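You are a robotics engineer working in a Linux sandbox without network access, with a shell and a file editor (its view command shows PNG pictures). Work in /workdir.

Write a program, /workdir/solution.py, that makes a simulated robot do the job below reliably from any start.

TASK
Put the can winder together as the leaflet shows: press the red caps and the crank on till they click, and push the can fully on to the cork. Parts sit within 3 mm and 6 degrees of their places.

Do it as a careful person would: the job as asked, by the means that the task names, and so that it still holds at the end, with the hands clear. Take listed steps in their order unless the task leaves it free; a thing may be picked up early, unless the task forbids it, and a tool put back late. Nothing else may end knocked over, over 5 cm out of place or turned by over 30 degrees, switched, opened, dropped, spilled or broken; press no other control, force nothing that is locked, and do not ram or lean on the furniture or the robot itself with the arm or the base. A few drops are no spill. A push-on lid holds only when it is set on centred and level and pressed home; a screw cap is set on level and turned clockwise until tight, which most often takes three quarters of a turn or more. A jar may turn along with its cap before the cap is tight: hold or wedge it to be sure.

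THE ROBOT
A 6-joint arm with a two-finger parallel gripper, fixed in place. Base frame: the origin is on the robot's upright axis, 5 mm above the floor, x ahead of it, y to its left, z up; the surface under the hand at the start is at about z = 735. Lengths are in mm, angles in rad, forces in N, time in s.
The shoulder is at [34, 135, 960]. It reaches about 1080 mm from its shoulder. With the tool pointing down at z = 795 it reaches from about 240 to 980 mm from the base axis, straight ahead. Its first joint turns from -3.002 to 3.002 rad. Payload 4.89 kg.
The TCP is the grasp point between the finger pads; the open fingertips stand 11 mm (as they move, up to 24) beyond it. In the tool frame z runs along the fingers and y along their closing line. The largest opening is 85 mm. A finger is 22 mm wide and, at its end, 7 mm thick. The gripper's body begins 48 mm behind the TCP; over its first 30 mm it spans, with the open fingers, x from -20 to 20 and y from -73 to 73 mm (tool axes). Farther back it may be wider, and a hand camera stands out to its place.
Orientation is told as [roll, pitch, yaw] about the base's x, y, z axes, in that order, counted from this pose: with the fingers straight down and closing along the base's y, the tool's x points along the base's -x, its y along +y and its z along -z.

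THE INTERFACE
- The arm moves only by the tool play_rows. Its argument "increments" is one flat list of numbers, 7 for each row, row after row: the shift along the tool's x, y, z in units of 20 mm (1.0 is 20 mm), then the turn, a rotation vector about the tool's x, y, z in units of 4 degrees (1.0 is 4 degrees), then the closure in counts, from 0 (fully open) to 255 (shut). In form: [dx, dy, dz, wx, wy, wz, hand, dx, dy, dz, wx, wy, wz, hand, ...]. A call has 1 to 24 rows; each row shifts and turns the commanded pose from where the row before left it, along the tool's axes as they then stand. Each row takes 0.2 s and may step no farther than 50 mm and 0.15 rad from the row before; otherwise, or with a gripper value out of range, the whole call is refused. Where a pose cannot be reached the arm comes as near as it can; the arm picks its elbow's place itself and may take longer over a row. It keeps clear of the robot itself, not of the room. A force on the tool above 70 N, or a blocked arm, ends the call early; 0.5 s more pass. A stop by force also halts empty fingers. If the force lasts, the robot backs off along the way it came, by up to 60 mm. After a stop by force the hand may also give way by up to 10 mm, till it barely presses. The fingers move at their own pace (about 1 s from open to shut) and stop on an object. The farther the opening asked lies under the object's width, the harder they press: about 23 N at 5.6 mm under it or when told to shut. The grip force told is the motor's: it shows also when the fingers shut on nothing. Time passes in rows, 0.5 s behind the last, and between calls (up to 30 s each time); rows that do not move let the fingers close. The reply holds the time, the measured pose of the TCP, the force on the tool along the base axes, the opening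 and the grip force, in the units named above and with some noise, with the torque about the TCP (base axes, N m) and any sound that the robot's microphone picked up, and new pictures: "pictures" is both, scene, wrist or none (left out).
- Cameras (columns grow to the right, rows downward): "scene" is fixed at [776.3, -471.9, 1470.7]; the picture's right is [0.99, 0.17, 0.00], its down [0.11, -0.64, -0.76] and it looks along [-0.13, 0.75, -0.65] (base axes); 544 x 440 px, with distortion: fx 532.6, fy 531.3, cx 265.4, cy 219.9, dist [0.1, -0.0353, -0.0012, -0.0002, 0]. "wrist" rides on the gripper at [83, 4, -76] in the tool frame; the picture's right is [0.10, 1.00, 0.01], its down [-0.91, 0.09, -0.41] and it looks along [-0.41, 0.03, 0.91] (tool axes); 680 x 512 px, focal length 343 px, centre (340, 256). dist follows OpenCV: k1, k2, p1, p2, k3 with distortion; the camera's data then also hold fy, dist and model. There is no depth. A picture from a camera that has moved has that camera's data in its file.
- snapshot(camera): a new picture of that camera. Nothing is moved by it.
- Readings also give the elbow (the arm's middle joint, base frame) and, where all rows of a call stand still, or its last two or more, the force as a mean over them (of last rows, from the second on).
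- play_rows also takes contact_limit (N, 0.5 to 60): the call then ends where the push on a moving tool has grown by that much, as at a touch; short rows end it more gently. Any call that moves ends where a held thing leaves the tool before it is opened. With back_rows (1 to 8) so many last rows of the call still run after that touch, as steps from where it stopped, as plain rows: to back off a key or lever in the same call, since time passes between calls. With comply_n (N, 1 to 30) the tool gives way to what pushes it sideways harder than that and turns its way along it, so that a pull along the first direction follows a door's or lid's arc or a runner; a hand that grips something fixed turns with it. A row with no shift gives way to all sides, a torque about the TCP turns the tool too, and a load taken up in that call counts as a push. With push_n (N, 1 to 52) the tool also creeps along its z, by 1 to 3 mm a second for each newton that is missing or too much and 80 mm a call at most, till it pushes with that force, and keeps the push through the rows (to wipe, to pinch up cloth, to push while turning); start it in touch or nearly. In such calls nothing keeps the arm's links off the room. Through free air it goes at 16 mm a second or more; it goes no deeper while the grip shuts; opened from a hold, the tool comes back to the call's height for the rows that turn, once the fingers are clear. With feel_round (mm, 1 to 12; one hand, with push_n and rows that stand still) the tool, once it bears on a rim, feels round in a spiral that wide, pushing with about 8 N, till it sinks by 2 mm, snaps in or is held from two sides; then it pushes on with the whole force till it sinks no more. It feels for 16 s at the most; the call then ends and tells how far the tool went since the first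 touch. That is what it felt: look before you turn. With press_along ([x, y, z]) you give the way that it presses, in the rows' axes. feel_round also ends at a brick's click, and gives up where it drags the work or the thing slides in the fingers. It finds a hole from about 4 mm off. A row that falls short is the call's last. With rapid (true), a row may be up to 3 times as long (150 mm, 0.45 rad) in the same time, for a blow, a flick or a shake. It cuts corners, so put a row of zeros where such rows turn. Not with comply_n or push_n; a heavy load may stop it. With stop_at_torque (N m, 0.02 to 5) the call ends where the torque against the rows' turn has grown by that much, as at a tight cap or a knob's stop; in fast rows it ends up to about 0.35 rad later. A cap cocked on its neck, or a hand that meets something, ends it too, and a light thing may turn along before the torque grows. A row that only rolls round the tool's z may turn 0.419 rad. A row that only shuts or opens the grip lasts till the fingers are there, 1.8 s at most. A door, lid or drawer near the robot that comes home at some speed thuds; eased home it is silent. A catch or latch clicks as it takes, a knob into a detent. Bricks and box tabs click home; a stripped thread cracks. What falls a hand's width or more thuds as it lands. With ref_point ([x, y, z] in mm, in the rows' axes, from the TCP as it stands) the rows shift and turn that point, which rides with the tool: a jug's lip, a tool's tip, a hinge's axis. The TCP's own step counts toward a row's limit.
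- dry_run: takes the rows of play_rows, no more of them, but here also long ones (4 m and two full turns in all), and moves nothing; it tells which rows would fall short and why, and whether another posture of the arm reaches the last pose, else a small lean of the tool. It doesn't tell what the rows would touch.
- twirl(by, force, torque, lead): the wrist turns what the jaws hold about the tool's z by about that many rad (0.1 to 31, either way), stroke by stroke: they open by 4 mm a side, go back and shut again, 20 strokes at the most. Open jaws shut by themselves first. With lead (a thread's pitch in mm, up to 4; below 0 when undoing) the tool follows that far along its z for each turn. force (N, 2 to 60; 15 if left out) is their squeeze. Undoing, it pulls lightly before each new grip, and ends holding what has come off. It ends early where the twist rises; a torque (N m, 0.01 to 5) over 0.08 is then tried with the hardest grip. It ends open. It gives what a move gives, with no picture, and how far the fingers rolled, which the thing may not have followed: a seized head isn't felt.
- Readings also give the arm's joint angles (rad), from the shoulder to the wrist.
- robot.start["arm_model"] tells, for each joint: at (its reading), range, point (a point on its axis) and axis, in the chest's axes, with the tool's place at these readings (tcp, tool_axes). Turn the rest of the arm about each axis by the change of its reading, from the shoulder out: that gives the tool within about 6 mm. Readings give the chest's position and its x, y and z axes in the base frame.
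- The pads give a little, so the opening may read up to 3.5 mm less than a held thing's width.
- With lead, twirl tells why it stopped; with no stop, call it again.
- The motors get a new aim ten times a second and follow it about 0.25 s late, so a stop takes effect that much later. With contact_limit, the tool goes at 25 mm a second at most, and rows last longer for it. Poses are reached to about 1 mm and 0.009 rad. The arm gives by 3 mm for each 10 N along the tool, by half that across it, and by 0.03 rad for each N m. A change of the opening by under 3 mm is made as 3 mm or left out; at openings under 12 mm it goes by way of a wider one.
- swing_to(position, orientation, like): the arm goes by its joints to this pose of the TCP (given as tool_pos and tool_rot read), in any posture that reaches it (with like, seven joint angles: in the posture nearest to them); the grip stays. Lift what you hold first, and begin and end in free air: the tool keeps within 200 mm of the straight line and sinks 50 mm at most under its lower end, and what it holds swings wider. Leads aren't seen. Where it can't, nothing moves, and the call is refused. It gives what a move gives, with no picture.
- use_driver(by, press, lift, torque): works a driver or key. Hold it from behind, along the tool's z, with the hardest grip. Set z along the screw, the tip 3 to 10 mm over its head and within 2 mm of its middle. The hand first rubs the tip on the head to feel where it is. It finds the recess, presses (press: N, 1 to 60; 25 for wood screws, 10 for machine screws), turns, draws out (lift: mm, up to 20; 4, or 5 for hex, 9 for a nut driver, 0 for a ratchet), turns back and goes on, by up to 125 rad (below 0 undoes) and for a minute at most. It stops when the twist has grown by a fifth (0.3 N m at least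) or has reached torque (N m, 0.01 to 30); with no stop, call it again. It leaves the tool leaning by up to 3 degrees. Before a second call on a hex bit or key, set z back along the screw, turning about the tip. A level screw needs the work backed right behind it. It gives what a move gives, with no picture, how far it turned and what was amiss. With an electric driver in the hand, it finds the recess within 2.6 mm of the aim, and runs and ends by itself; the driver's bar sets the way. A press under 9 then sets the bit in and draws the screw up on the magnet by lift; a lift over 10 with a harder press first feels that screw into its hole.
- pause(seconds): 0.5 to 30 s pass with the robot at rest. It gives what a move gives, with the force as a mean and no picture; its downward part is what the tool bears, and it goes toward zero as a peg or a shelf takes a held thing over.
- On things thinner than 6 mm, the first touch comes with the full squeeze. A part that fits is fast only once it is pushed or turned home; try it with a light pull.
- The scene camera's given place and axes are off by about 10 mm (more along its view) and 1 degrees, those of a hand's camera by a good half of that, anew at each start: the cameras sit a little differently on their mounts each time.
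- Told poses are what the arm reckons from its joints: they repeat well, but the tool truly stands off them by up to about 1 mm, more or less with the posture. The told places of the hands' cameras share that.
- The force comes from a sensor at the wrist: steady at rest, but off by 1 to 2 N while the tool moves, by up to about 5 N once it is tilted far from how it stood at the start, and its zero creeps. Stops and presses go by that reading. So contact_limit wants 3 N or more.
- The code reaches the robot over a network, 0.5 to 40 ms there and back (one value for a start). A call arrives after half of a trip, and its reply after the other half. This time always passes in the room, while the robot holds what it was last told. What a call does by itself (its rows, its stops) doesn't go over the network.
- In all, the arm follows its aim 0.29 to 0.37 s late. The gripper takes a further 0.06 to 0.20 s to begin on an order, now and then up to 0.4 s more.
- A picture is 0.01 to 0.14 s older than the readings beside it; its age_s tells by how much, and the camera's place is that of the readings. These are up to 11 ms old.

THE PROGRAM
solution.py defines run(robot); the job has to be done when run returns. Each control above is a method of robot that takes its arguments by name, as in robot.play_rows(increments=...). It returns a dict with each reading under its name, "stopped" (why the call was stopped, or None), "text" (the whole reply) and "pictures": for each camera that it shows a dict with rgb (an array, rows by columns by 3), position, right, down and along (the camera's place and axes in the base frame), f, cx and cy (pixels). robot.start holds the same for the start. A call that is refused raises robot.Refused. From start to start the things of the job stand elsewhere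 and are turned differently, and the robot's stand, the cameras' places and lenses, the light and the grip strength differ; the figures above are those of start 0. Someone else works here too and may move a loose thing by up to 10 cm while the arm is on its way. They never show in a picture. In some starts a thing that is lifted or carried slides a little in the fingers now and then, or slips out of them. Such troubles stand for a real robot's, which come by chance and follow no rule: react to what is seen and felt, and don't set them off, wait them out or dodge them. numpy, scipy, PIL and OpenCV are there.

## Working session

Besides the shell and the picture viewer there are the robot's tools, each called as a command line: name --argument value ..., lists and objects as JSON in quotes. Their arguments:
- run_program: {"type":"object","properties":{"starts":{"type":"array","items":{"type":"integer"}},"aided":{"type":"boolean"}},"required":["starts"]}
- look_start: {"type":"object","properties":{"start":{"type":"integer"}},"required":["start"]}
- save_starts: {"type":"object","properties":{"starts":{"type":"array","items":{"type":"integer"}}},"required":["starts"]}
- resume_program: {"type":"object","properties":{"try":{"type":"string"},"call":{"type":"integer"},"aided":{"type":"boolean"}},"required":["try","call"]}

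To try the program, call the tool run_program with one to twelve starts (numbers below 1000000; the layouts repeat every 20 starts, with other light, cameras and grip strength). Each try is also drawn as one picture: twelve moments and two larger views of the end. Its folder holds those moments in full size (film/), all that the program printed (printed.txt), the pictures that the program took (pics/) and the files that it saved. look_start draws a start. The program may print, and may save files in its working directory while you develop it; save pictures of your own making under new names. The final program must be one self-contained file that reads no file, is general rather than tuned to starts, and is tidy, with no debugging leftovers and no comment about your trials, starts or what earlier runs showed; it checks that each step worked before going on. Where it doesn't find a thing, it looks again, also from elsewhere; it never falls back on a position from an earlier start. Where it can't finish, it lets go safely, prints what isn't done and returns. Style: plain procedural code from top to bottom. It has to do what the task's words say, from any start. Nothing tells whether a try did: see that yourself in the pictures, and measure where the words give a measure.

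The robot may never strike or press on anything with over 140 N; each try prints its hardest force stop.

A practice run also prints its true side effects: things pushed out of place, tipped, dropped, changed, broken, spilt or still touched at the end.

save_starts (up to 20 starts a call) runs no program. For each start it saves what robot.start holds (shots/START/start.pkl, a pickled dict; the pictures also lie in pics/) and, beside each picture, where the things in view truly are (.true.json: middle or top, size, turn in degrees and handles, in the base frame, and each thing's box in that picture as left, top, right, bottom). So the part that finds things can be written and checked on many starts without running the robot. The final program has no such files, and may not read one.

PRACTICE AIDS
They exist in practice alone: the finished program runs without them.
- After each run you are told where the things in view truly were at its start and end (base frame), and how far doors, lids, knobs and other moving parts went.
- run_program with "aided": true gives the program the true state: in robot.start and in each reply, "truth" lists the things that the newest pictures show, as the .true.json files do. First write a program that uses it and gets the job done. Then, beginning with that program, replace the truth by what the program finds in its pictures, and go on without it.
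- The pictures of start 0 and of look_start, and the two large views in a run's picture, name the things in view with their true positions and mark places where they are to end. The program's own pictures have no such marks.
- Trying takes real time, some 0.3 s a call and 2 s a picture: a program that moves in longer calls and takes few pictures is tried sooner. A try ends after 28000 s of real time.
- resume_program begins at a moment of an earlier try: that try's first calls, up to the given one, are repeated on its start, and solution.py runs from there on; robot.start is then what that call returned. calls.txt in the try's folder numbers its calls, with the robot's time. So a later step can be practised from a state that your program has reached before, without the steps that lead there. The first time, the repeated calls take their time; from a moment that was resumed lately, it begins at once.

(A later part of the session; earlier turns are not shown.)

```bash
cd /workdir; python3 -c "
import json
for t in json.load(open('shots/4/pics/000_scene.true.json'))['things'][8:]: print(t)
import pickle,numpy as np
for s in range(20):
    d=pickle.load(open(f'shots/{s}/start.pkl','rb'));p=d['pictures']
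    print(s,d['tool_rot'],p['scene']['position'],p['scene']['f'],p['scene'].get('model'),p['wrist'].get('dist'),np.round(p['wrist']['position']-d['tool_pos']),p['wrist']['along'],p['wrist']['right'])
"
cat > dev/lib0.py <<'E'
import numpy as np, cv2
from scipy.spatial.transform import Rotation as Rot
R0=np.diag([-1.,1.,-1.])
S={}
def pose_of(r):
    return np.array(r['tool_pos'],float), Rot.from_euler('xyz',r['tool_rot']).as_matrix()@R0
def rz(a): return Rot.from_euler('z',a).as_matrix()
def ry(a): return Rot.from_euler('y',a).as_matrix()
def rx(a): return Rot.from_euler('x',a).as_matrix()
def init(robot):
    S['robot']=robot; S['r']=robot.start; S['p'],S['R']=pose_of(robot.start); S['hand']=0
def go(p,R=None,hand=None,step=40,rstep=0.14,pictures=None,still=0,**kw):
    p=np.array(p,float)
    if R is None: R=S['R']
    if hand is not None: S['hand']=hand
    p0,Ra=S['p'],S['R']
    rv=Rot.from_matrix(Ra.T@R).as_rotvec()
    n=max(1,int(np.ceil(max(np.linalg.norm(p-p0)/step,np.linalg.norm(rv)/rstep))))
    rows=[]
    for i in range(n):
        Ri=Ra@Rot.from_rotvec(rv*i/n).as_matrix()
        rows.append([*(Ri.T@(p-p0)/n/20),*(np.degrees(rv)/n/4),S['hand']])
    rows+=[[0,0,0,0,0,0,S['hand']]]*still
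    for k in range(0,len(rows),24):
        a=dict(kw)
        if pictures and k+24>=len(rows): a['pictures']=pictures
        r=S['robot'].play_rows(increments=[float(x) for row in rows[k:k+24] for x in row],**a)
        S['r']=r
        if r['stopped']: break
    if r['stopped']: S['p'],S['R']=pose_of(r)
    else: S['p'],S['R']=p,R
    q,Q=pose_of(r)
    print('go',p.round(1),'err',(q-p).round(2),np.degrees(Rot.from_matrix(Q@R.T).as_rotvec()).round(2),'F',r['force'],'w',r['grip_width'],r['finger_force'],r['stopped'],'t',r['t'])
    return r
def cam_in_tool(r):
    p,R=pose_of(r); c=r['pictures']['wrist']
    return R.T@(c['position']-p), R.T@np.array([c['right'],c['down'],c['along']]).T
def look(target,dist,az,el,pictures='wrist'):
    "camera looks at target from distance, heading az, depression el"
    tc,Rc=cam_in_tool(S['robot'].start)
    R=rz(az)@ry(-(np.radians(66)-el))@R0
    al=R@Rc[:,2]
    p=np.array(target)-al*dist-R@tc
    return go(p,R,pictures=pictures,still=1)
E
cat dev/lib0.py > solution.py; cat >> solution.py <<'E'
def run(robot):
    init(robot)
    T=robot.start['truth']
    if isinstance(T,dict): T=T['things']
    g=lambda n:[t for t in T if n in t['name']]
    b=g('base')[0]; a=np.radians(b['yaw']); B=rz(a); c=np.array([*b['centre'][:2],b['foot_top_z'][0]])
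    W=lambda x,y,z: c+B@np.array([x,y,z])
    r=look(W(0,220,130),300,a+np.pi/2,np.radians(35),'both'); print(r['text'])
    for x in (-110,0,110):
        for y,z in ((250,200),(215,130)):
            look(W(x,y,z),190,a+np.pi/2,np.radians(35))
    for x in (-90,90):
        look(W(x,180,60),190,a+np.pi/2,np.radians(45))
    look(W(0,0,20),250,a+np.pi/2,np.radians(66))
    look(W(0,0,20),220,a+np.pi/2,np.radians(90))
    for n in ('spindle','crank','cap','can','spool','guide','slotted'):
        t=g(n)[0]
        look(t['centre'],260,a+np.pi/2,np.radians(66))
        look(np.array(t['centre']),200,a+np.pi/2,np.radians(80))
        look(t['centre'],260,a+np.pi/2,np.radians(66))
E
```

```text
{'name': 'crank', 'centre': [636.0, 96.0, 756.0], 'size': [65.0, 23.0, 49.0], 'yaw': 11.0, 'tilt': 90, 'foot_top_z': [745.0, 768.0], 'box': [251, 165, 280, 195]}
{'name': 'winder base', 'centre': [626.0, -127.0, 783.0], 'size': [228.0, 152.0, 77.0], 'yaw': -87.0, 'tilt': 0, 'foot_top_z': [745.0, 822.0], 'box': [253, 196, 403, 323]}
{'name': 'blue work board', 'centre': [616.0, -118.0, 755.0], 'size': [759.0, 266.0, 37.0], 'yaw': -87.0, 'tilt': 0, 'foot_top_z': [736.0, 774.0], 'box': [158, 126, 550, 445]}
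{'name': 'can winder leaflet', 'centre': [864.0, -120.0, 869.0], 'size': [420.0, 193.0, 265.0], 'yaw': -87.0, 'tilt': 0, 'foot_top_z': [736.0, 1002.0], 'box': [323, 31, 556, 320]}
0 [0.0, 0.0, 0.0] [ 776.3 -471.9 1470.7] 532.6 radial None [-84.   3.  76.] [ 0.4098  0.0303 -0.9116] [-0.0964  0.9952 -0.0102]
1 [0.0, 0.0, 0.0] [ 571.3 -603.5 1682.6] 590.0 radial None [-81.   2.  78.] [ 4.312e-01 -6.000e-04 -9.023e-01] [-0.0808  0.9959 -0.0394]
2 [0.0, 0.0, 0.0] [ 484.9 -521.1 1725.8] 601.9 radial None [-79.  -2.  76.] [ 0.3861  0.0288 -0.922 ] [-0.0341  0.9993  0.0169]
3 [-0.001, 0.0, 0.0] [ 991.2 -496.4 1526.1] 449.0 radial None [-82.  -5.  74.] [ 0.3727 -0.0618 -0.9259] [-0.0294  0.9965 -0.0783]
4 [0.0, 0.0, 0.0] [ 222.  -683.9 1481.3] 578.6 radial None [-85.   5.  78.] [ 0.4731  0.018  -0.8808] [-0.054   0.9985 -0.0086]
5 [0.0, 0.0, 0.0] [ 902.5 -406.8 1403.8] 481.9 radial None [-82.   5.  72.] [ 4.286e-01  8.000e-04 -9.035e-01] [0.0914 0.9948 0.0442]
6 [0.0, 0.0, 0.0] [1035.4 -811.9 1930.2] 590.0 radial None [-82.  -6.  73.] [ 0.4649  0.0587 -0.8834] [-9.000e-04  9.978e-01  6.580e-02]
7 [0.0, 0.0, 0.002] [ 837.6 -263.2 1622.1] 494.6 radial None [-76.  -2.  75.] [ 0.4583  0.0347 -0.8881] [0.03   0.9981 0.0545]
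8 [0.002, 0.0, 0.0] [ 920.2 -348.3 1483.3] 464.0 radial None [-85.  -5.  78.] [ 0.4021  0.0155 -0.9154] [0.0167 0.9996 0.0243]
9 [0.0, 0.0, 0.0] [ 813.3 -205.5 1555.6] 454.0 radial None [-84.   1.  74.] [ 0.4011 -0.0077 -0.916 ] [-0.0849  0.9953 -0.0456]
10 [0.0, 0.002, 0.0] [ 606.7 -335.4 1603.9] 477.3 radial None [-82.   3.  76.] [ 0.4265  0.0015 -0.9044] [0.056  0.998  0.0281]
11 [0.0, 0.0, -0.002] [-106.3  375.1 1544.9] 526.2 radial None [-78.   4.  75.] [ 0.4629  0.0479 -0.8851] [0.0634 0.9942 0.087 ]
12 [0.0, 0.0, 0.0] [ 942.1 -423.7 1792.1] 601.9 radial None [-80.   1.  79.] [ 0.4758 -0.0012 -0.8795] [-0.0033  1.     -0.0032]
13 [0.0, 0.0, 0.0] [ 894.8 -366.2 1535.6] 453.2 radial None [-86.  -4.  78.] [ 0.3809  0.048  -0.9233] [-0.0236  0.9988  0.0422]
14 [0.0, 0.0, 0.0] [  14.3  677.5 1565.5] 504.1 radial None [-77.  -4.  77.] [ 0.438  -0.0643 -0.8967] [-0.0446  0.9947 -0.0932]
15 [0.002, 0.002, 0.0] [-379.1  106.1 1480.9] 560.3 radial None [-81.   4.  74.] [ 0.372   0.0454 -0.9271] [0.0287 0.9977 0.0604]
16 [0.0, 0.0, 0.0] [ -54.8  359.3 1405.6] 593.4 radial None [-80.   2.  79.] [ 0.4245  0.0531 -0.9039] [0.045  0.9958 0.0796]
17 [0.002, -0.002, 0.0] [ 734.3 -342.2 1433.6] 524.6 radial None [-80.  -7.  75.] [ 0.377   0.0097 -0.9261] [0.0116 0.9998 0.0151]
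18 [0.002, 0.0, -0.002] [ 200.9 -801.3 1471.9] 505.9 radial None [-85.   5.  77.] [ 0.4541  0.065  -0.8886] [-0.0975  0.9949  0.0229]
19 [0.0, 0.0, -0.002] [ 727.6 -300.4 1532.3] 473.5 radial None [-78.   2.  72.] [ 0.4126  0.0324 -0.9103] [-0.1092  0.994  -0.0142]
```

run_program --starts '[0]' --aided true

```text
start 0: the program ran to its end; ended at 54 s after 32 calls; force stops 0; side effects: none; picture: runs/003_start0/film.png
truly, at the start (base frame, mm): slotted post middle [601.0, 251.0, 793.0], turned 67.0 degrees; slotted post middle [974.0, 36.0, 785.0], turned -171.0 degrees; winder spindle middle [446.0, 437.0, 767.0], turned -135.0 degrees; edged can middle [788.0, 102.0, 766.0], turned 45.0 degrees; twine spool middle [849.0, 169.0, 771.0], turned -170.0 degrees; green twine guide middle [894.0, 83.0, 786.0], turned -37.0 degrees; red post cap middle [534.0, 319.0, 751.0], turned -150.0 degrees; red post cap middle [450.0, 638.0, 748.0], turned -16.0 degrees; crank middle [565.0, 491.0, 755.0], turned 1.0 degrees; winder base middle [693.0, 321.0, 781.0], turned -45.0 degrees; blue work board middle [680.0, 321.0, 753.0], turned -45.0 degrees
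truly, at the end (base frame, mm): slotted post middle [601.0, 251.0, 793.0], turned 67.0 degrees; slotted post middle [974.0, 36.0, 785.0], turned -171.0 degrees; winder spindle middle [446.0, 437.0, 767.0], turned -135.0 degrees; edged can middle [788.0, 102.0, 766.0], turned 45.0 degrees; twine spool middle [849.0, 169.0, 771.0], turned -170.0 degrees; green twine guide middle [894.0, 83.0, 786.0], turned -37.0 degrees; red post cap middle [534.0, 319.0, 751.0], turned -150.0 degrees; red post cap middle [450.0, 638.0, 748.0], turned -16.0 degrees; crank middle [565.0, 491.0, 755.0], turned 1.0 degrees; winder base middle [693.0, 321.0, 781.0], turned -45.0 degrees; blue work board middle [680.0, 321.0, 753.0], turned -45.0 degrees; can winder leaflet middle [831.0, 514.0, 868.0], turned -45.0 degrees
5. ] err [ 0.68 -0.15  0.9 ] [-0.16  0.   -0.19] F [-0.9, -0.4, 0.1] w 85.1 0.0 None t 19.6
go [731.5 346.1 879.4] err [ 0.3  -0.32  0.58] [-0.24  0.02 -0.12] F [0.6, 0.2, 1.1] w 85.1 0.0 None t 21.2
go [437.5 413.4 928.1] err [ 0.36 -0.43  0.48] [ 0.08  0.08 -0.19] F [-0.6, -1.0, 0.1] w 85.1 0.1 None t 23.6
go [471.8 450.3 869.8] err [ 0.4  -0.57 -0.19] [-0.22 -0.09 -0.25] F [-0.9, 0.3, 0.0] w 85.1 0.1 None t 24.9
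go [437.5 413.4 928.1] err [ 0.66 -0.33 -0.02] [-0.2   0.2  -0.19] F [-0.2, 0.1, 0.1] w 85.1 0.0 None t 26.3
go [556.5 467.4 916.1] err [ 1.06 -1.03 -0.12] [ 0.16 -0.   -0.19] F [-1.2, -0.5, 0.7] w 85.1 0.1 None t 28.0
go [590.8 504.3 857.8] err [ 0.4  -1.17 -0.29] [ 0.06 -0.21 -0.28] F [-1.4, 0.0, 0.8] w 85.1 0.0 None t 29.3
go [556.5 467.4 916.1] err [ 0.36 -0.53  0.28] [-0.16  0.   -0.19] F [-0.4, 0.1, -0.4] w 85.1 0.0 None t 30.6
go [525.5 295.4 912.1] err [ 0.96 -0.53  0.08] [-0.16  0.   -0.19] F [-0.6, 0.1, 0.1] w 85.1 0.0 None t 32.5
go [559.8 332.3 853.8] err [ 0.3  -0.27  0.11] [-0.15  0.07 -0.01] F [-1.2, 0.1, 1.3] w 85.1 0.2 None t 33.8
go [525.5 295.4 912.1] err [-0.14 -0.63  0.08] [0.   0.   0.09] F [-0.6, 0.0, -0.1] w 85.1 0.1 None t 35.1
go [779.5  78.4 927.1] err [ 0.86 -0.83  0.58] [-0.08  0.08  0.09] F [-0.5, 0.9, 0.2] w 85.1 0.0 None t 37.9
go [813.8 115.3 868.8] err [ 0.3  -0.47  0.31] [-0.18 -0.05  0.02] F [-0.2, 0.5, 1.0] w 85.1 0.0 None t 39.2
go [779.5  78.4 927.1] err [ 0.06 -0.23  1.18] [ 0.   -0.32  0.03] F [-0.7, 0.3, -0.2] w 85.1 0.1 None t 40.5
go [840.5 145.4 932.1] err [ 0.26 -0.63  0.88] [-0.08 -0.08 -0.02] F [-0.5, -0.1, 0.1] w 85.1 0.0 None t 42.0
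go [874.8 182.3 873.8] err [ 0.7  -0.37  0.51] [-0.07  0.07 -0.02] F [-0.6, 0.4, 0.7] w 85.1 0.1 None t 43.3
go [840.5 145.4 932.1] err [ 0.16 -0.03  0.28] [-0.08  0.08 -0.08] F [-0.7, -0.5, -0.3] w 85.1 0.0 None t 44.6
go [885.5  59.4 947.1] err [ 0.56 -1.03  0.58] [-0.16  0.16 -0.08] F [-0.7, 0.0, 0.3] w 85.1 0.0 None t 46.1
go [919.8  96.3 888.8] err [-3.2  -2.67  3.71] [ 0.7  -0.86 -0.11] F [-0.5, 1.4, 0.1] w 85.1 0.0 None t 47.5
go [885.5  59.4 947.1] err [-4.14 -3.93  3.38] [ 0.53 -0.93 -0.2 ] F [-0.1, -0.4, -0.6] w 85.1 0.0 None t 49.0
go [592.5 227.4 954.1] err [-3.84 -3.43  0.78] [ 0.45 -0.85 -0.08] F [-0.7, -0.6, 0.2] w 85.1 0.2 None t 51.7
go [626.8 264.3 895.8] err [-2.7  -3.17  1.61] [ 0.7  -0.7  -0.08] F [-0.7, -0.1, 0.5] w 85.1 0.1 None t 53.0
go [592.5 227.4 954.1] err [-3.64 -3.63  0.98] [ 0.57 -0.73 -0.2 ] F [-1.1, -0.8, -0.1] w 85.1 0.0 None t 54.3
```

```bash
cd /workdir; ls runs/003_start0 runs/003_start0/pics | head -100; head -40 runs/003_start0/printed.txt; head -5 runs/003_start0/calls.txt
```

```text
runs/003_start0:
calls.txt
film
film.png
pics
printed.txt
solution.py

runs/003_start0/pics:
000_scene.json
000_scene.png
000_wrist.json
000_wrist.png
001_scene.json
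001_scene.png
001_wrist.json
001_wrist.png
002_wrist.json
002_wrist.png
003_wrist.json
003_wrist.png
004_wrist.json
004_wrist.png
005_wrist.json
005_wrist.png
007_wrist.json
007_wrist.png
008_wrist.json
008_wrist.png
009_wrist.json
009_wrist.png
011_wrist.json
011_wrist.png
012_wrist.json
012_wrist.png
014_wrist.json
014_wrist.png
015_wrist.json
015_wrist.png
016_wrist.json
016_wrist.png
018_wrist.json
018_wrist.png
019_wrist.json
019_wrist.png
020_wrist.json
020_wrist.png
021_wrist.json
021_wrist.png
023_wrist.json
023_wrist.png
024_wrist.json
024_wrist.png
025_wrist.json
025_wrist.png
026_wrist.json
026_wrist.png
028_wrist.json
028_wrist.png
029_wrist.json
029_wrist.png
030_wrist.json
030_wrist.png
031_wrist.json
031_wrist.png
033_wrist.json
033_wrist.png
034_wrist.json
034_wrist.png
035_wrist.json
035_wrist.png
036_wrist.json
036_wrist.png
038_wrist.json
038_wrist.png
039_wrist.json
039_wrist.png
040_wrist.json
040_wrist.png
go [ 761.4  372.5 1022.3] err [-0.35 -0.44  0.35] [ 0.06  0.22 -0.08] F [-0.6, -0.7, -1.9] w 85.1 0.1 None t 2.7
t: 2.7
tool_pos: [761.0, 372.1, 1022.6]
tool_rot: [0.004, -0.539, 0.782]
force: [-0.6, -0.7, -1.9]
moment: [0.14, -0.17, 0.02]
grip_width: 85.1
finger_force: 0.1
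joint angles: [0.234, 0.515, 0.0, 1.436, 2.421, 1.297, -0.483]
elbow: [261.9, 55.1, 1330.1]
joints allow a turn about the tool's z of: [3.491, -2.443]
chest position: [-0.1, 0.1, 960.0]
chest axes: [[1.0, 0.0, 0.0], [0.0, 1.0, 0.0], [0.0, 0.0, 1.0]]
go [ 766.3  537.7 1029.5] err [-0.17  0.17 -0.02] [ 0.14  0.14 -0.08] F [-0.4, -1.0, -1.1] w 85.1 0.0 None t 4.6
go [741.5 513.  959.5] err [-0.12  0.02  0.28] [ 0.18  0.02 -0.11] F [-1.1, -0.9, -0.9] w 85.1 0.1 None t 5.9
go [ 844.1  459.9 1029.5] err [ 0.05 -0.35  0.08] [ 0.21  0.21 -0.13] F [-0.3, -1.5, -0.9] w 85.1 0.2 None t 7.6
go [819.3 435.2 959.5] err [-0.   -0.    0.58] [ 0.18  0.02 -0.11] F [-0.7, -0.9, -0.6] w 85.1 0.1 None t 8.9
go [ 921.8  382.2 1029.5] err [-0.23 -0.67  0.08] [ 0.17  0.18 -0.16] F [0.0, -0.8, -0.5] w 85.1 0.1 None t 10.6
go [897.1 357.4 959.5] err [-0.08 -0.22  0.28] [ 0.18  0.02 -0.11] F [0.1, -1.3, -1.3] w 85.1 0.0 None t 11.9
go [742.  485.2 896. ] err [-0.42  0.    0.3 ] [ 0.14 -0.14 -0.31] F [-0.3, -0.3, -1.0] w 85.1 0.1 None t 14.0
go [869.3 357.9 896. ] err [-0.4   0.28  0.4 ] [ 0.22 -0.07 -0.27] F [-0.4, -1.2, -0.4] w 85.1 0.1 None t 16.9
go [687.2 300.5 915. ] err [ 0.68 -0.15  0.9 ] [-0.16  0.   -0.19] F [-0.9, -0.4, 0.1] w 85.1 0.0 None t 19.6
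go [731.5 346.1 879.4] err [ 0.3  -0.32  0.58] [-0.24  0.02 -0.12] F [0.6, 0.2, 1.1] w 85.1 0.0 None t 21.2
go [437.5 413.4 928.1] err [ 0.36 -0.43  0.48] [ 0.08  0.08 -0.19] F [-0.6, -1.0, 0.1] w 85.1 0.1 None t 23.6
go [471.8 450.3 869.8] err [ 0.4  -0.57 -0.19] [-0.22 -0.09 -0.25] F [-0.9, 0.3, 0.0] w 85.1 0.1 None t 24.9
go [437.5 413.4 928.1] err [ 0.66 -0.33 -0.02] [-0.2   0.2  -0.19] F [-0.2, 0.1, 0.1] w 85.1 0.0 None t 26.3
go [556.5 467.4 916.1] err [ 1.06 -1.03 -0.12] [ 0.16 -0.   -0.19] F [-1.2, -0.5, 0.7] w 85.1 0.1 None t 28.0
go [590.8 504.3 857.8] err [ 0.4  -1.17 -0.29] [ 0.06 -0.21 -0.28] F [-1.4, 0.0, 0.8] w 85.1 0.0 None t 29.3
go [556.5 467.4 916.1] err [ 0.36 -0.53  0.28] [-0.16  0.   -0.19] F [-0.4, 0.1, -0.4] w 85.1 0.0 None t 30.6
go [525.5 295.4 912.1] err [ 0.96 -0.53  0.08] [-0.16  0.   -0.19] F [-0.6, 0.1, 0.1] w 85.1 0.0 None t 32.5
go [559.8 332.3 853.8] err [ 0.3  -0.27  0.11] [-0.15  0.07 -0.01] F [-1.2, 0.1, 1.3] w 85.1 0.2 None t 33.8
go [525.5 295.4 912.1] err [-0.14 -0.63  0.08] [0.   0.   0.09] F [-0.6, 0.0, -0.1] w 85.1 0.1 None t 35.1
go [779.5  78.4 927.1] err [ 0.86 -0.83  0.58] [-0.08  0.08  0.09] F [-0.5, 0.9, 0.2] w 85.1 0.0 None t 37.9
go [813.8 115.3 868.8] err [ 0.3  -0.47  0.31] [-0.18 -0.05  0.02] F [-0.2, 0.5, 1.0] w 85.1 0.0 None t 39.2
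go [779.5  78.4 927.1] err [ 0.06 -0.23  1.18] [ 0.   -0.32  0.03] F [-0.7, 0.3, -0.2] w 85.1 0.1 None t 40.5
go [840.5 145.4 932.1] err [ 0.26 -0.63  0.88] [-0.08 -0.08 -0.02] F [-0.5, -0.1, 0.1] w 85.1 0.0 None t 42.0
go [874.8 182.3 873.8] err [ 0.7  -0.37  0.51] [-0.07  0.07 -0.02] F [-0.6, 0.4, 0.7] w 85.1 0.1 None t 43.3
go [840.5 145.4 932.1] err [ 0.16 -0.03  0.28] [-0.08  0.08 -0.08] F [-0.7, -0.5, -0.3] w 85.1 0.0 None t 44.6
go [885.5  59.4 947.1] err [ 0.56 -1.03  0.58] [-0.16  0.16 -0.08] F [-0.7, 0.0, 0.3] w 85.1 0.0 None t 46.1
go [919.8  96.3 888.8] err [-3.2  -2.67  3.71] [ 0.7  -0.86 -0.11] F [-0.5, 1.4, 0.1] w 85.1 0.0 None t 47.5
1 2.7 s play_rows
2 4.6 s play_rows
3 5.9 s play_rows
4 7.6 s play_rows
5 8.9 s play_rows
```

```bash
cd /workdir; cat > dev/mont.py <<'E'
import sys,cv2,numpy as np
def mont(ims,cols,out):
    h=max(i.shape[0] for i in ims); w=max(i.shape[1] for i in ims)
    rows=(len(ims)+cols-1)//cols
    M=np.zeros((rows*h,cols*w,3),np.uint8)
    for k,i in enumerate(ims):
        M[k//cols*h:k//cols*h+i.shape[0],k%cols*w:k%cols*w+i.shape[1]]=i
    cv2.imwrite(out,M)
def load(spec):
    # file[:x0,y0,x1,y1[,scale]] ; wrist pictures are shown turned by 180
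    f,*c=spec.split(':'); im=cv2.imread(f)
    if 'wrist' in f: im=im[::-1,::-1].copy()
    if c:
        v=[float(x) for x in c[0].split(',')]; x0,y0,x1,y1=map(int,v[:4]); im=im[y0:y1,x0:x1]
        if len(v)>4: im=cv2.resize(im,None,fx=v[4],fy=v[4],interpolation=cv2.INTER_CUBIC if v[4]>1 else cv2.INTER_AREA)
    return im
if __name__=='__main__':
    mont([load(f) for f in sys.argv[3:]],int(sys.argv[2]),sys.argv[1])
E
P=runs/003_start0/pics; python3 dev/mont.py view/a.png 2 $P/{002,004,007,003}_wrist.png:0,0,680,512,1.4
```

```text
(no output)
```

View /workdir/view/a.png

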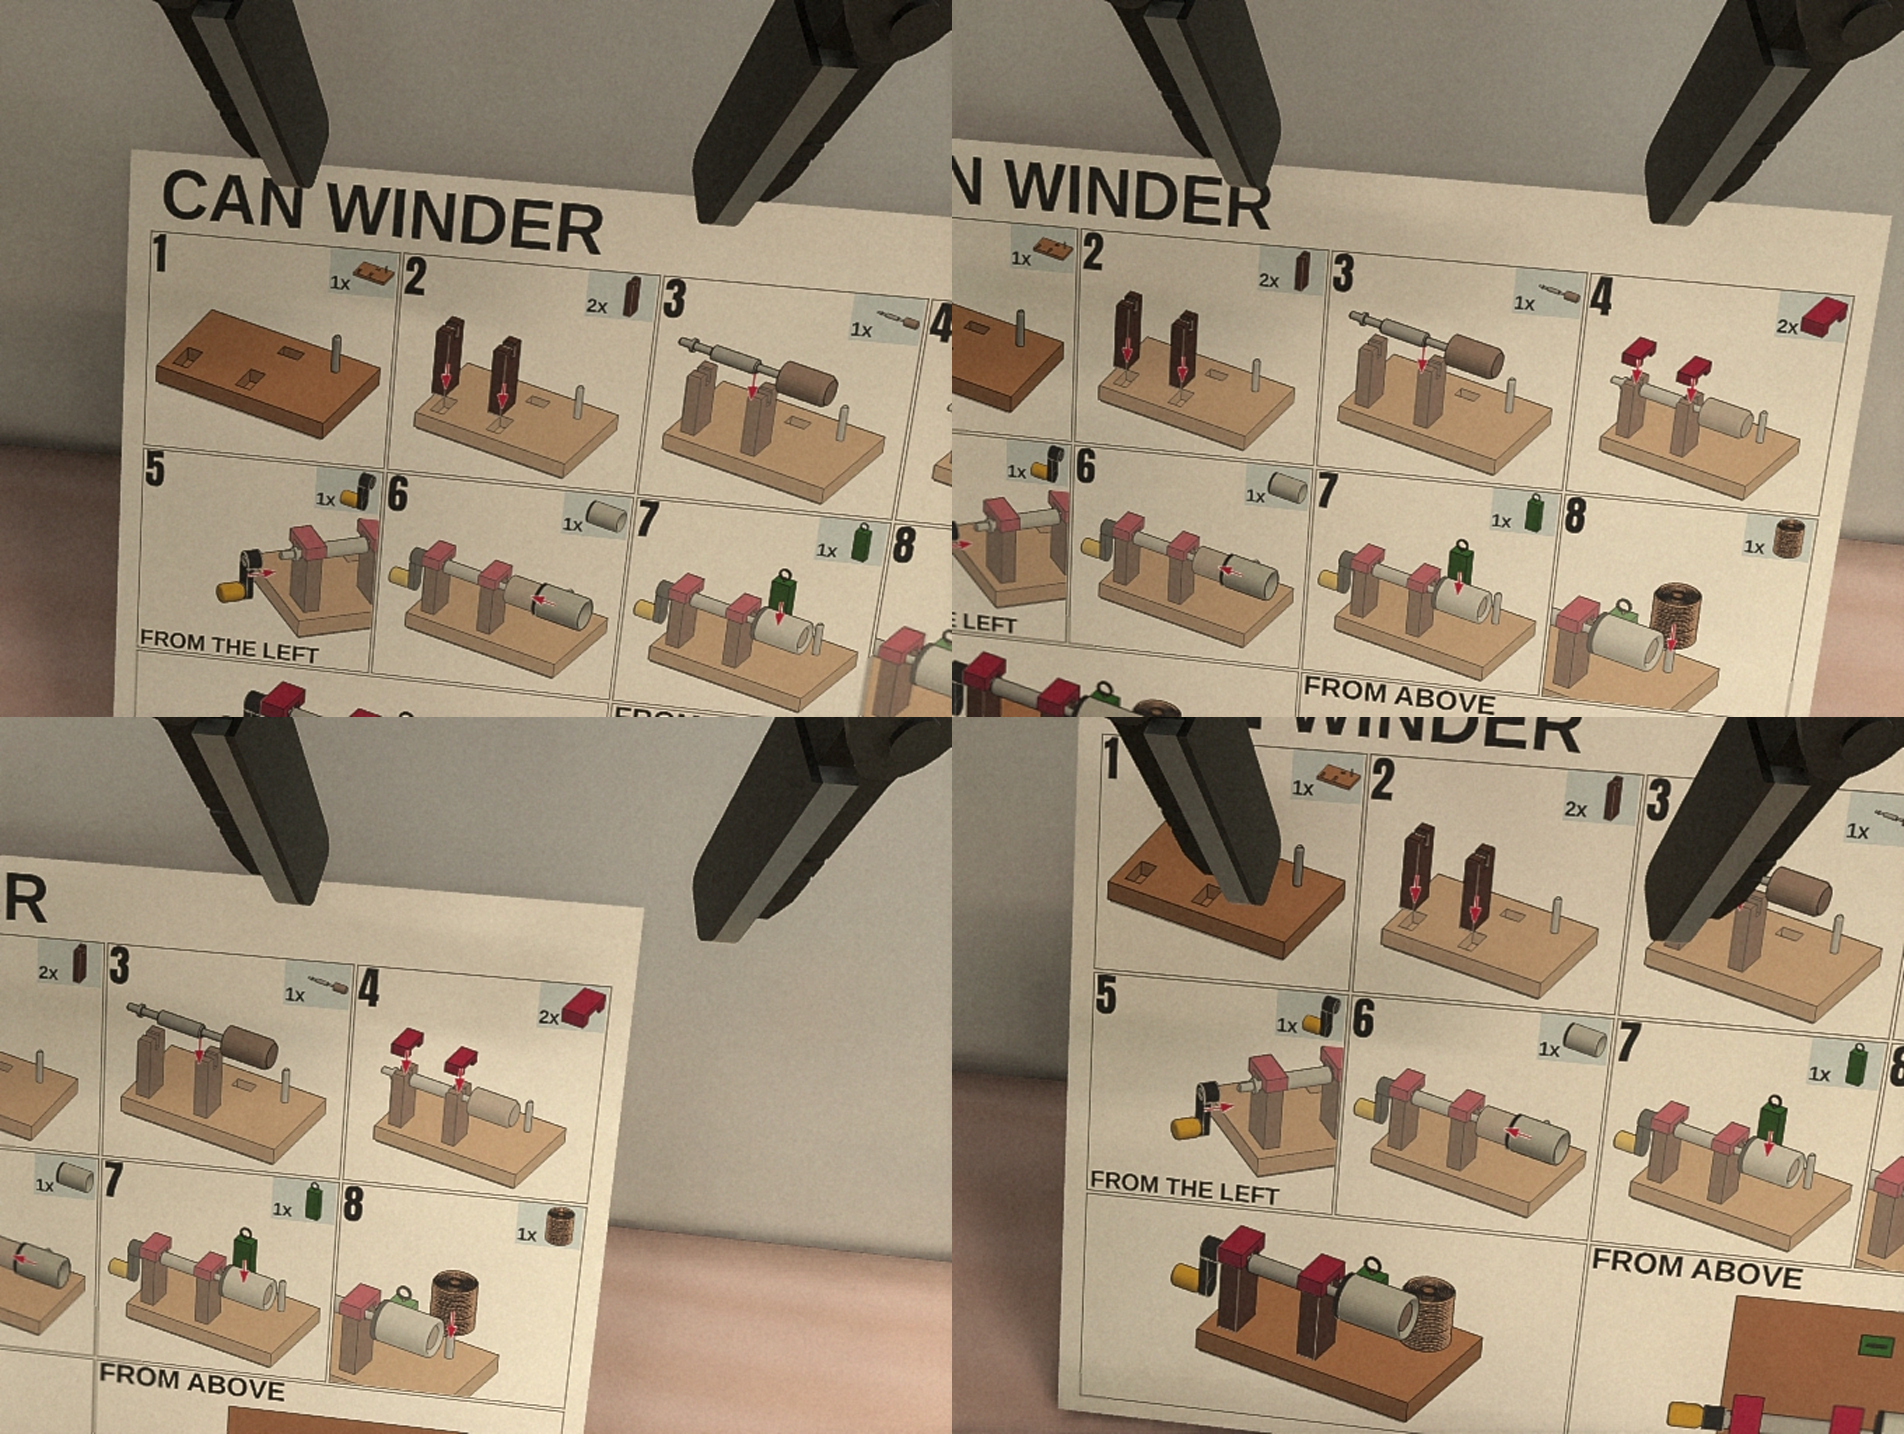

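```bash
cd /workdir; P=runs/003_start0/pics; python3 dev/mont.py view/a.png 2 $P/011_wrist.png:100,0,580,330,1.5 $P/014_wrist.png:100,90,580,420,1.5  $P/016_wrist.png:100,130,580,380,1.5 $P/015_wrist.png:160,160,520,350,2;  python3 dev/mont.py view/b.png 4 $P/{019,020,023,024,026,028,030,031,034,035,038,039}_wrist.png:265,181,415,331,2.5
```

```text
(no output)
```

View /workdir/view/a.png

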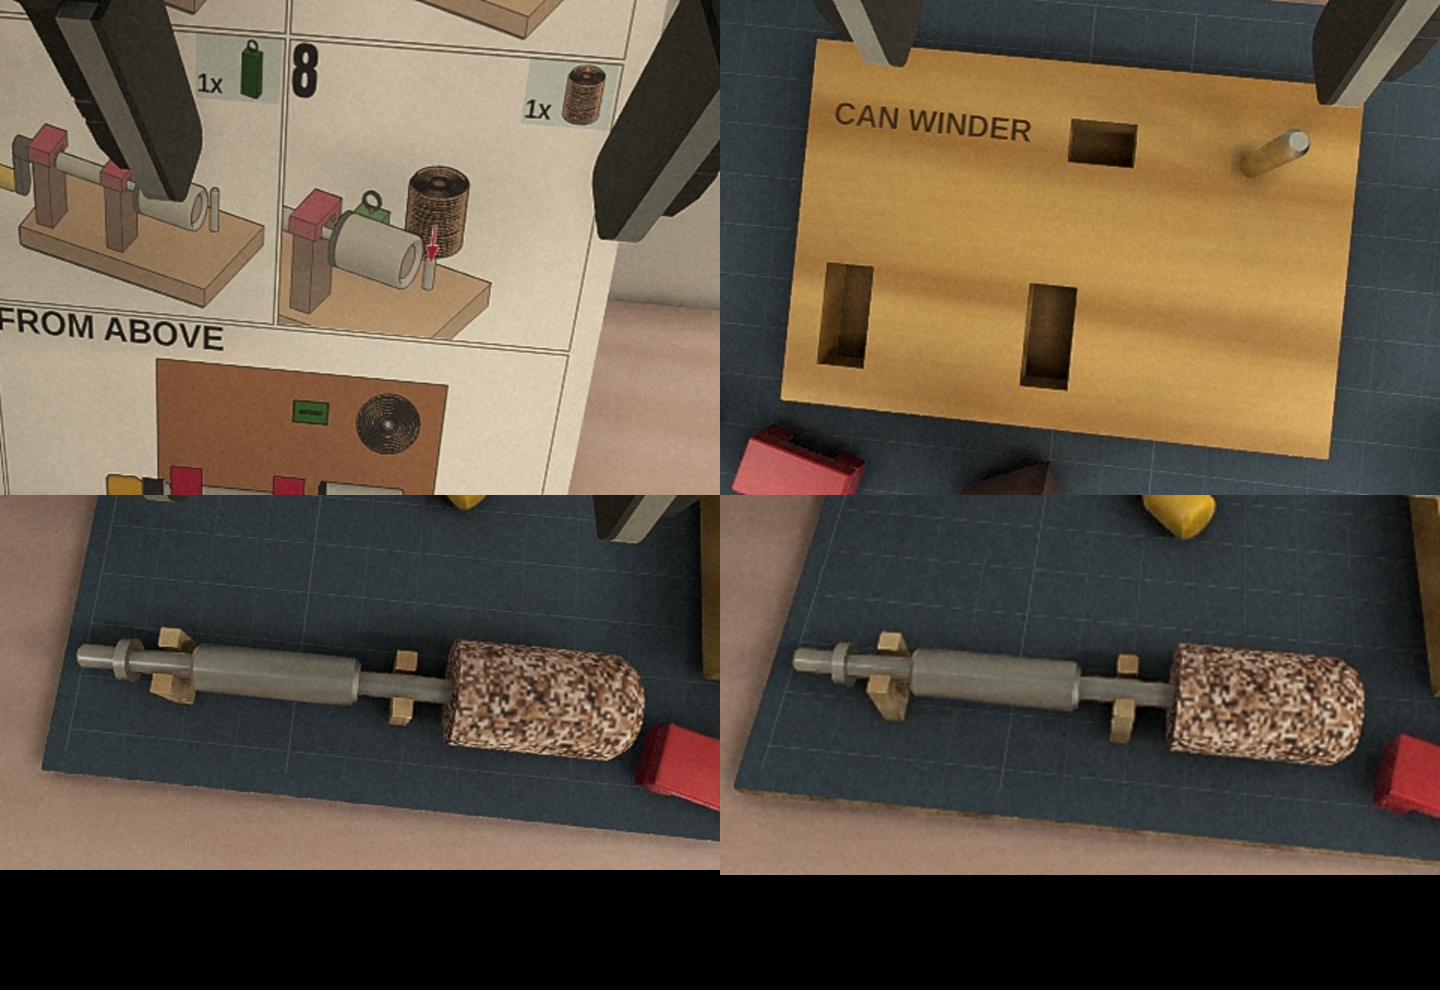

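View /workdir/view/b.png

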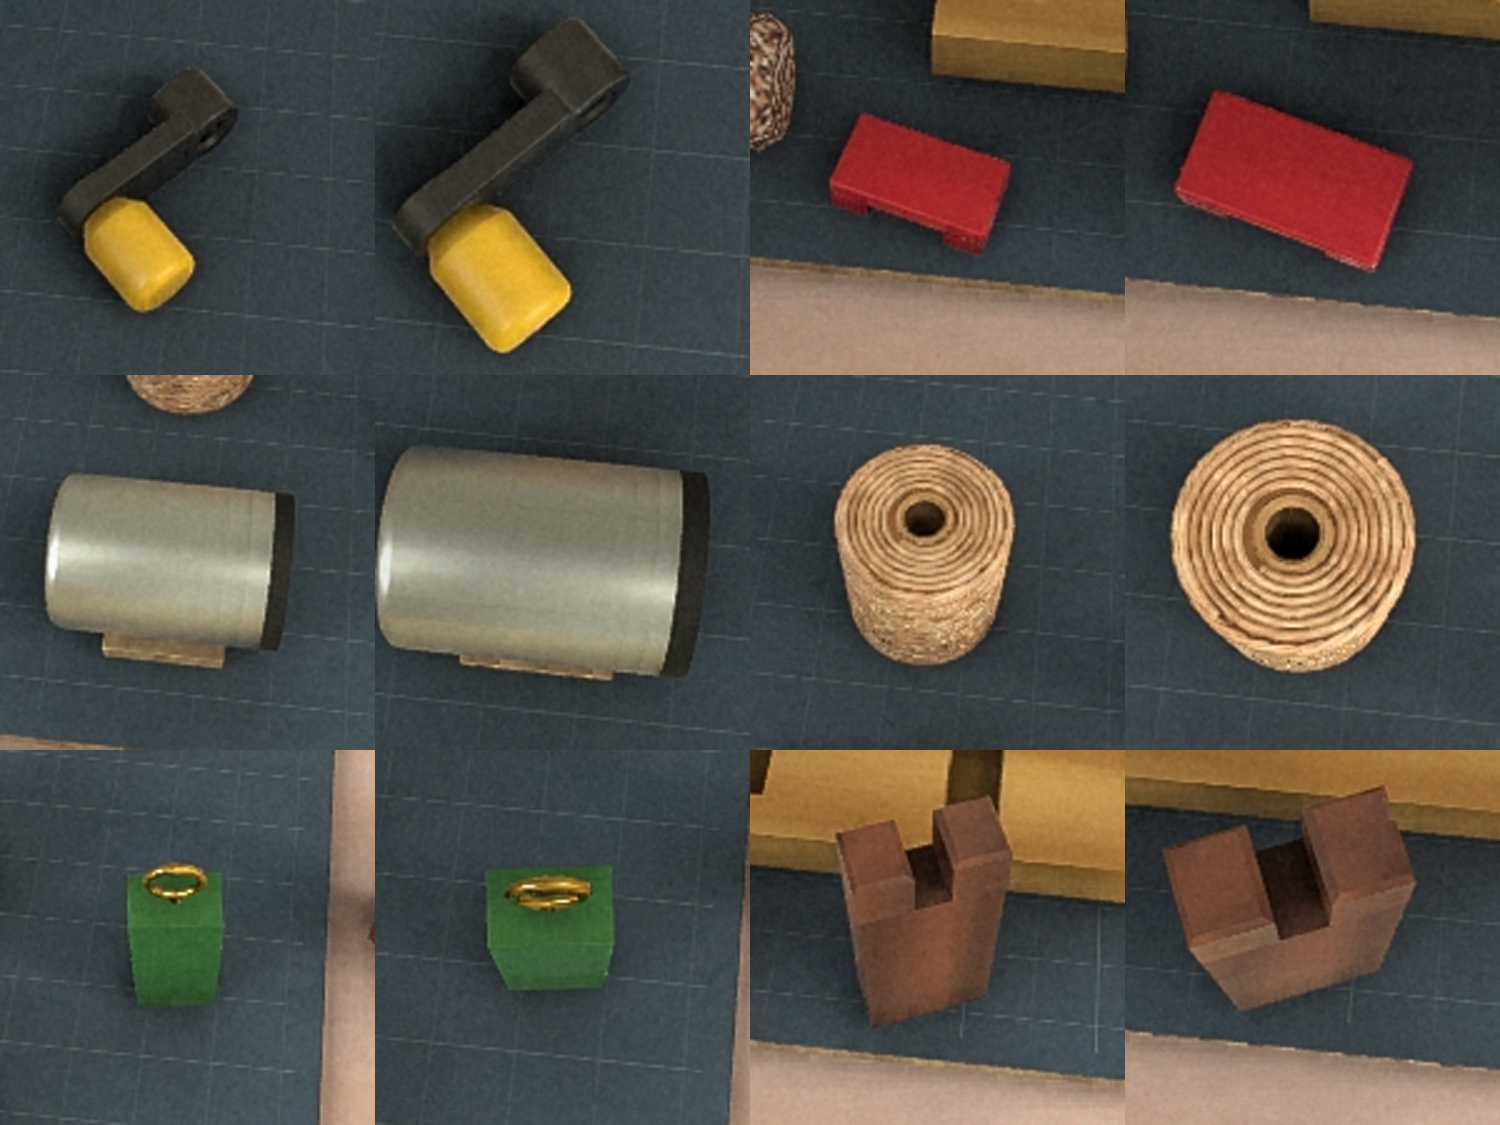

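```bash
cd /workdir; cat runs/003_start0/pics/014_wrist.json; echo; cat > dev/ba.py <<'E'
import json,glob,cv2,numpy as np,sys,itertools
from scipy.spatial.transform import Rotation as Rot
from scipy.optimize import least_squares
def load(d):
    V=[]
    for f in sorted(glob.glob(d+'/pics/*_wrist.png')):
        if '/000_' in f: continue
        c=json.load(open(f[:-3]+'json'))
        R=np.array([c['right'],c['down'],c['along']]).T; R=Rot.from_matrix(R).as_matrix()
        V.append(dict(name=f[-13:-10],im=cv2.imread(f),p=np.array(c['position']),R=R,f=c['f'],c=np.array([c['cx'],c['cy']])))
    return V
def rays(v,uv,x):
    d=np.c_[(uv-v['c']-x[7:9])/(v['f']*(1+x[6])),np.ones(len(uv))]
    d[:,:2]*=1+x[9]*(d[:,:2]**2).sum(1)[:,None]
    R=v['R']@Rot.from_rotvec(x[3:6]).as_matrix()
    d=d@R.T
    return v['p']+v['R']@x[:3], d/np.linalg.norm(d,axis=1)[:,None]
def ba(V,free):
    s=cv2.SIFT_create(1500,contrastThreshold=0.02,enable_precise_upscale=True)
    for v in V:
        k,d=s.detectAndCompute(cv2.cvtColor(v['im'],cv2.COLOR_BGR2GRAY),None); v['k']=np.array([a.pt for a in k]); v['d']=d
    M=[]
    def res1(a,b,ua,ub,x):
        pa,da=rays(a,ua,x);pb,db=rays(b,ub,x)
        n=np.cross(da,db); t=pb-pa
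        return n@t/np.sqrt((np.cross(da,t)**2).sum(1)+(np.cross(db,t)**2).sum(1))*a['f']
    for a,b in itertools.combinations(V,2):
        if not 25<np.linalg.norm(a['p']-b['p'])<350: continue
        m=[p for p,q in cv2.BFMatcher().knnMatch(a['d'],b['d'],k=2) if p.distance<0.65*q.distance]
        if len(m)<8: continue
        ua=a['k'][[p.queryIdx for p in m]];ub=b['k'][[p.trainIdx for p in m]]
        ok=(abs(res1(a,b,ua,ub,np.zeros(10)))<15)&(np.linalg.norm(ua-ub,axis=1)>3)
        if ok.sum()>=8: M.append((a,b,ua[ok][:80],ub[ok][:80]))
    out=[]
    for fr in free:
        def F(y):
            x=np.zeros(10);x[7:9]=-0.5;x[fr]=y
            return np.concatenate([res1(*m,x) for m in M])
        r=least_squares(F,np.zeros(len(fr)),loss='soft_l1',f_scale=1,x_scale='jac')
        r=least_squares(F,r.x,loss='cauchy',f_scale=0.3,x_scale='jac')
        print(len(M),len(r.fun),r.x.round(4),np.median(abs(r.fun)),np.median(abs(F(np.zeros(len(fr))))))
        out.append(r.x)
    return out
if __name__=='__main__':
    np.set_printoptions(suppress=True,linewidth=200)
    ba(load(sys.argv[1]),[list(range(6)),list(range(7)),list(range(10))])
E
python3 dev/ba.py runs/003_start0
python3 - <<'E'
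import json
for s in range(20):
    T=json.load(open(f'/workdir/shots/{s}/pics/000_scene.true.json'))['things']
    d={t['name'].split()[-1]:t['size'] for t in T}
    print(s,' '.join(f"{k}{[int(x) for x in v]}" for k,v in d.items() if k!='leaflet').replace(', ',','))
E
python3 dev/mont.py view/a.png 4 shots/4/pics/000_scene.png:200,0,380,160,2 shots/5/pics/000_scene.png:70,0,250,180,2 shots/17/pics/000_scene.png:30,0,210,160,2 shots/16/pics/000_scene.png:120,0,300,160,2
```

```text
{"position": [697.2, 316.2, 983.4], "right": [-0.7674, 0.6407, 0.0265], "down": [0.641, 0.7676, 0.0016], "along": [-0.0194, 0.0182, -0.9996], "f": 343.2, "cx": 340.0, "cy": 256.0, "age_s": 0.026}
195 7109 [-18.3535  -2.6493   3.7112  -0.0025  -0.0011  -0.0069] 0.1895313413379396 0.8982236969466307
195 7109 [-18.2312  -2.6294   3.6511  -0.0025  -0.0011  -0.0069   0.0003] 0.18943728874146165 0.8982236969466307
195 7109 [-18.7178  -2.6443   3.6168  -0.0026  -0.0009  -0.0069   0.0005  -0.3679  -0.5028   0.0003] 0.18918944681395142 0.9228808019236726
0 post[19,41,100] spindle[40,40,206] can[47,47,67] spool[48,48,56] guide[26,17,85] cap[25,47,16] crank[64,22,48] base[223,149,75] board[744,260,36]
1 post[19,41,100] spindle[40,40,208] can[47,47,67] spool[49,49,56] guide[26,17,86] cap[25,48,16] crank[65,22,49] base[225,150,76] board[750,262,37]
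2 post[20,44,106] spindle[42,42,220] can[50,50,71] spool[51,51,59] guide[28,18,91] cap[27,51,17] crank[68,24,51] base[238,158,80] board[792,277,39]
3 post[19,42,103] spindle[41,41,214] can[48,48,69] spool[50,50,58] guide[27,17,89] cap[26,49,16] crank[67,23,50]
4 post[19,42,102] spindle[41,41,211] can[47,47,68] spool[49,49,57] guide[27,17,87] cap[26,48,16] crank[65,23,49] base[228,152,77] board[759,266,37]
5 post[20,44,106] spindle[42,42,220] can[50,50,71] spool[51,51,59] guide[28,18,91] cap[27,50,17] crank[68,24,51]
6 post[20,44,107] spindle[43,43,222] can[50,50,72] spool[52,52,60] guide[28,18,92] cap[27,51,17] crank[69,24,52] board[799,280,39] base[240,160,81]
7 post[19,41,99] spindle[40,40,206] can[46,46,67] spool[48,48,56] guide[26,17,85] cap[25,47,16] crank[64,22,48]
8 post[19,42,102] spindle[41,41,212] can[48,48,69] spool[50,50,57] guide[27,17,88] cap[26,49,16] crank[66,23,50]
9 post[19,41,100] spindle[40,40,207] can[47,47,67] spool[48,48,56] guide[26,17,85] cap[25,47,16] crank[64,22,48]
10 post[20,43,104] spindle[42,42,217] can[49,49,70] spool[51,51,59] guide[27,18,90] cap[26,50,17] crank[67,23,51]
11 post[20,43,105] spindle[42,42,217] can[49,49,70] spool[51,51,59] guide[27,18,90] cap[26,50,17] crank[68,23,51] base[235,157,79] board[783,274,38]
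12 post[19,41,101] spindle[40,40,209] can[47,47,68] spool[49,49,56] guide[26,17,86] cap[25,48,16] crank[65,23,49] base[226,150,76] board[752,263,37]
13 post[20,44,107] spindle[43,43,222] can[50,50,72] spool[52,52,60] guide[28,18,92] cap[27,51,17] crank[69,24,52] base[240,160,81] board[799,280,39]
14 post[20,44,106] spindle[43,43,221] can[50,50,72] spool[52,52,60] guide[28,18,91] cap[27,51,17] crank[69,24,52]
15 post[19,41,100] spindle[40,40,208] can[47,47,67] spool[49,49,56] guide[26,17,86] cap[25,48,16] crank[65,22,49]
16 post[19,41,100] spindle[40,40,207] can[47,47,67] spool[48,48,56] guide[26,17,86] cap[25,48,16] crank[64,22,48] base[224,149,76] board[746,261,36]
17 post[19,43,104] spindle[41,41,215] can[48,48,70] spool[50,50,58] guide[27,17,89] cap[26,49,16] crank[67,23,50] base[233,155,79] board[776,271,38]
18 post[19,42,101] spindle[41,41,211] can[47,47,68] spool[49,49,57] guide[27,17,87] cap[26,48,16] crank[65,23,49] base[228,152,77] board[759,266,37]
19 post[20,43,105] spindle[42,42,218] can[49,49,71] spool[51,51,59] guide[28,18,90] cap[27,50,17] crank[68,24,51]
```

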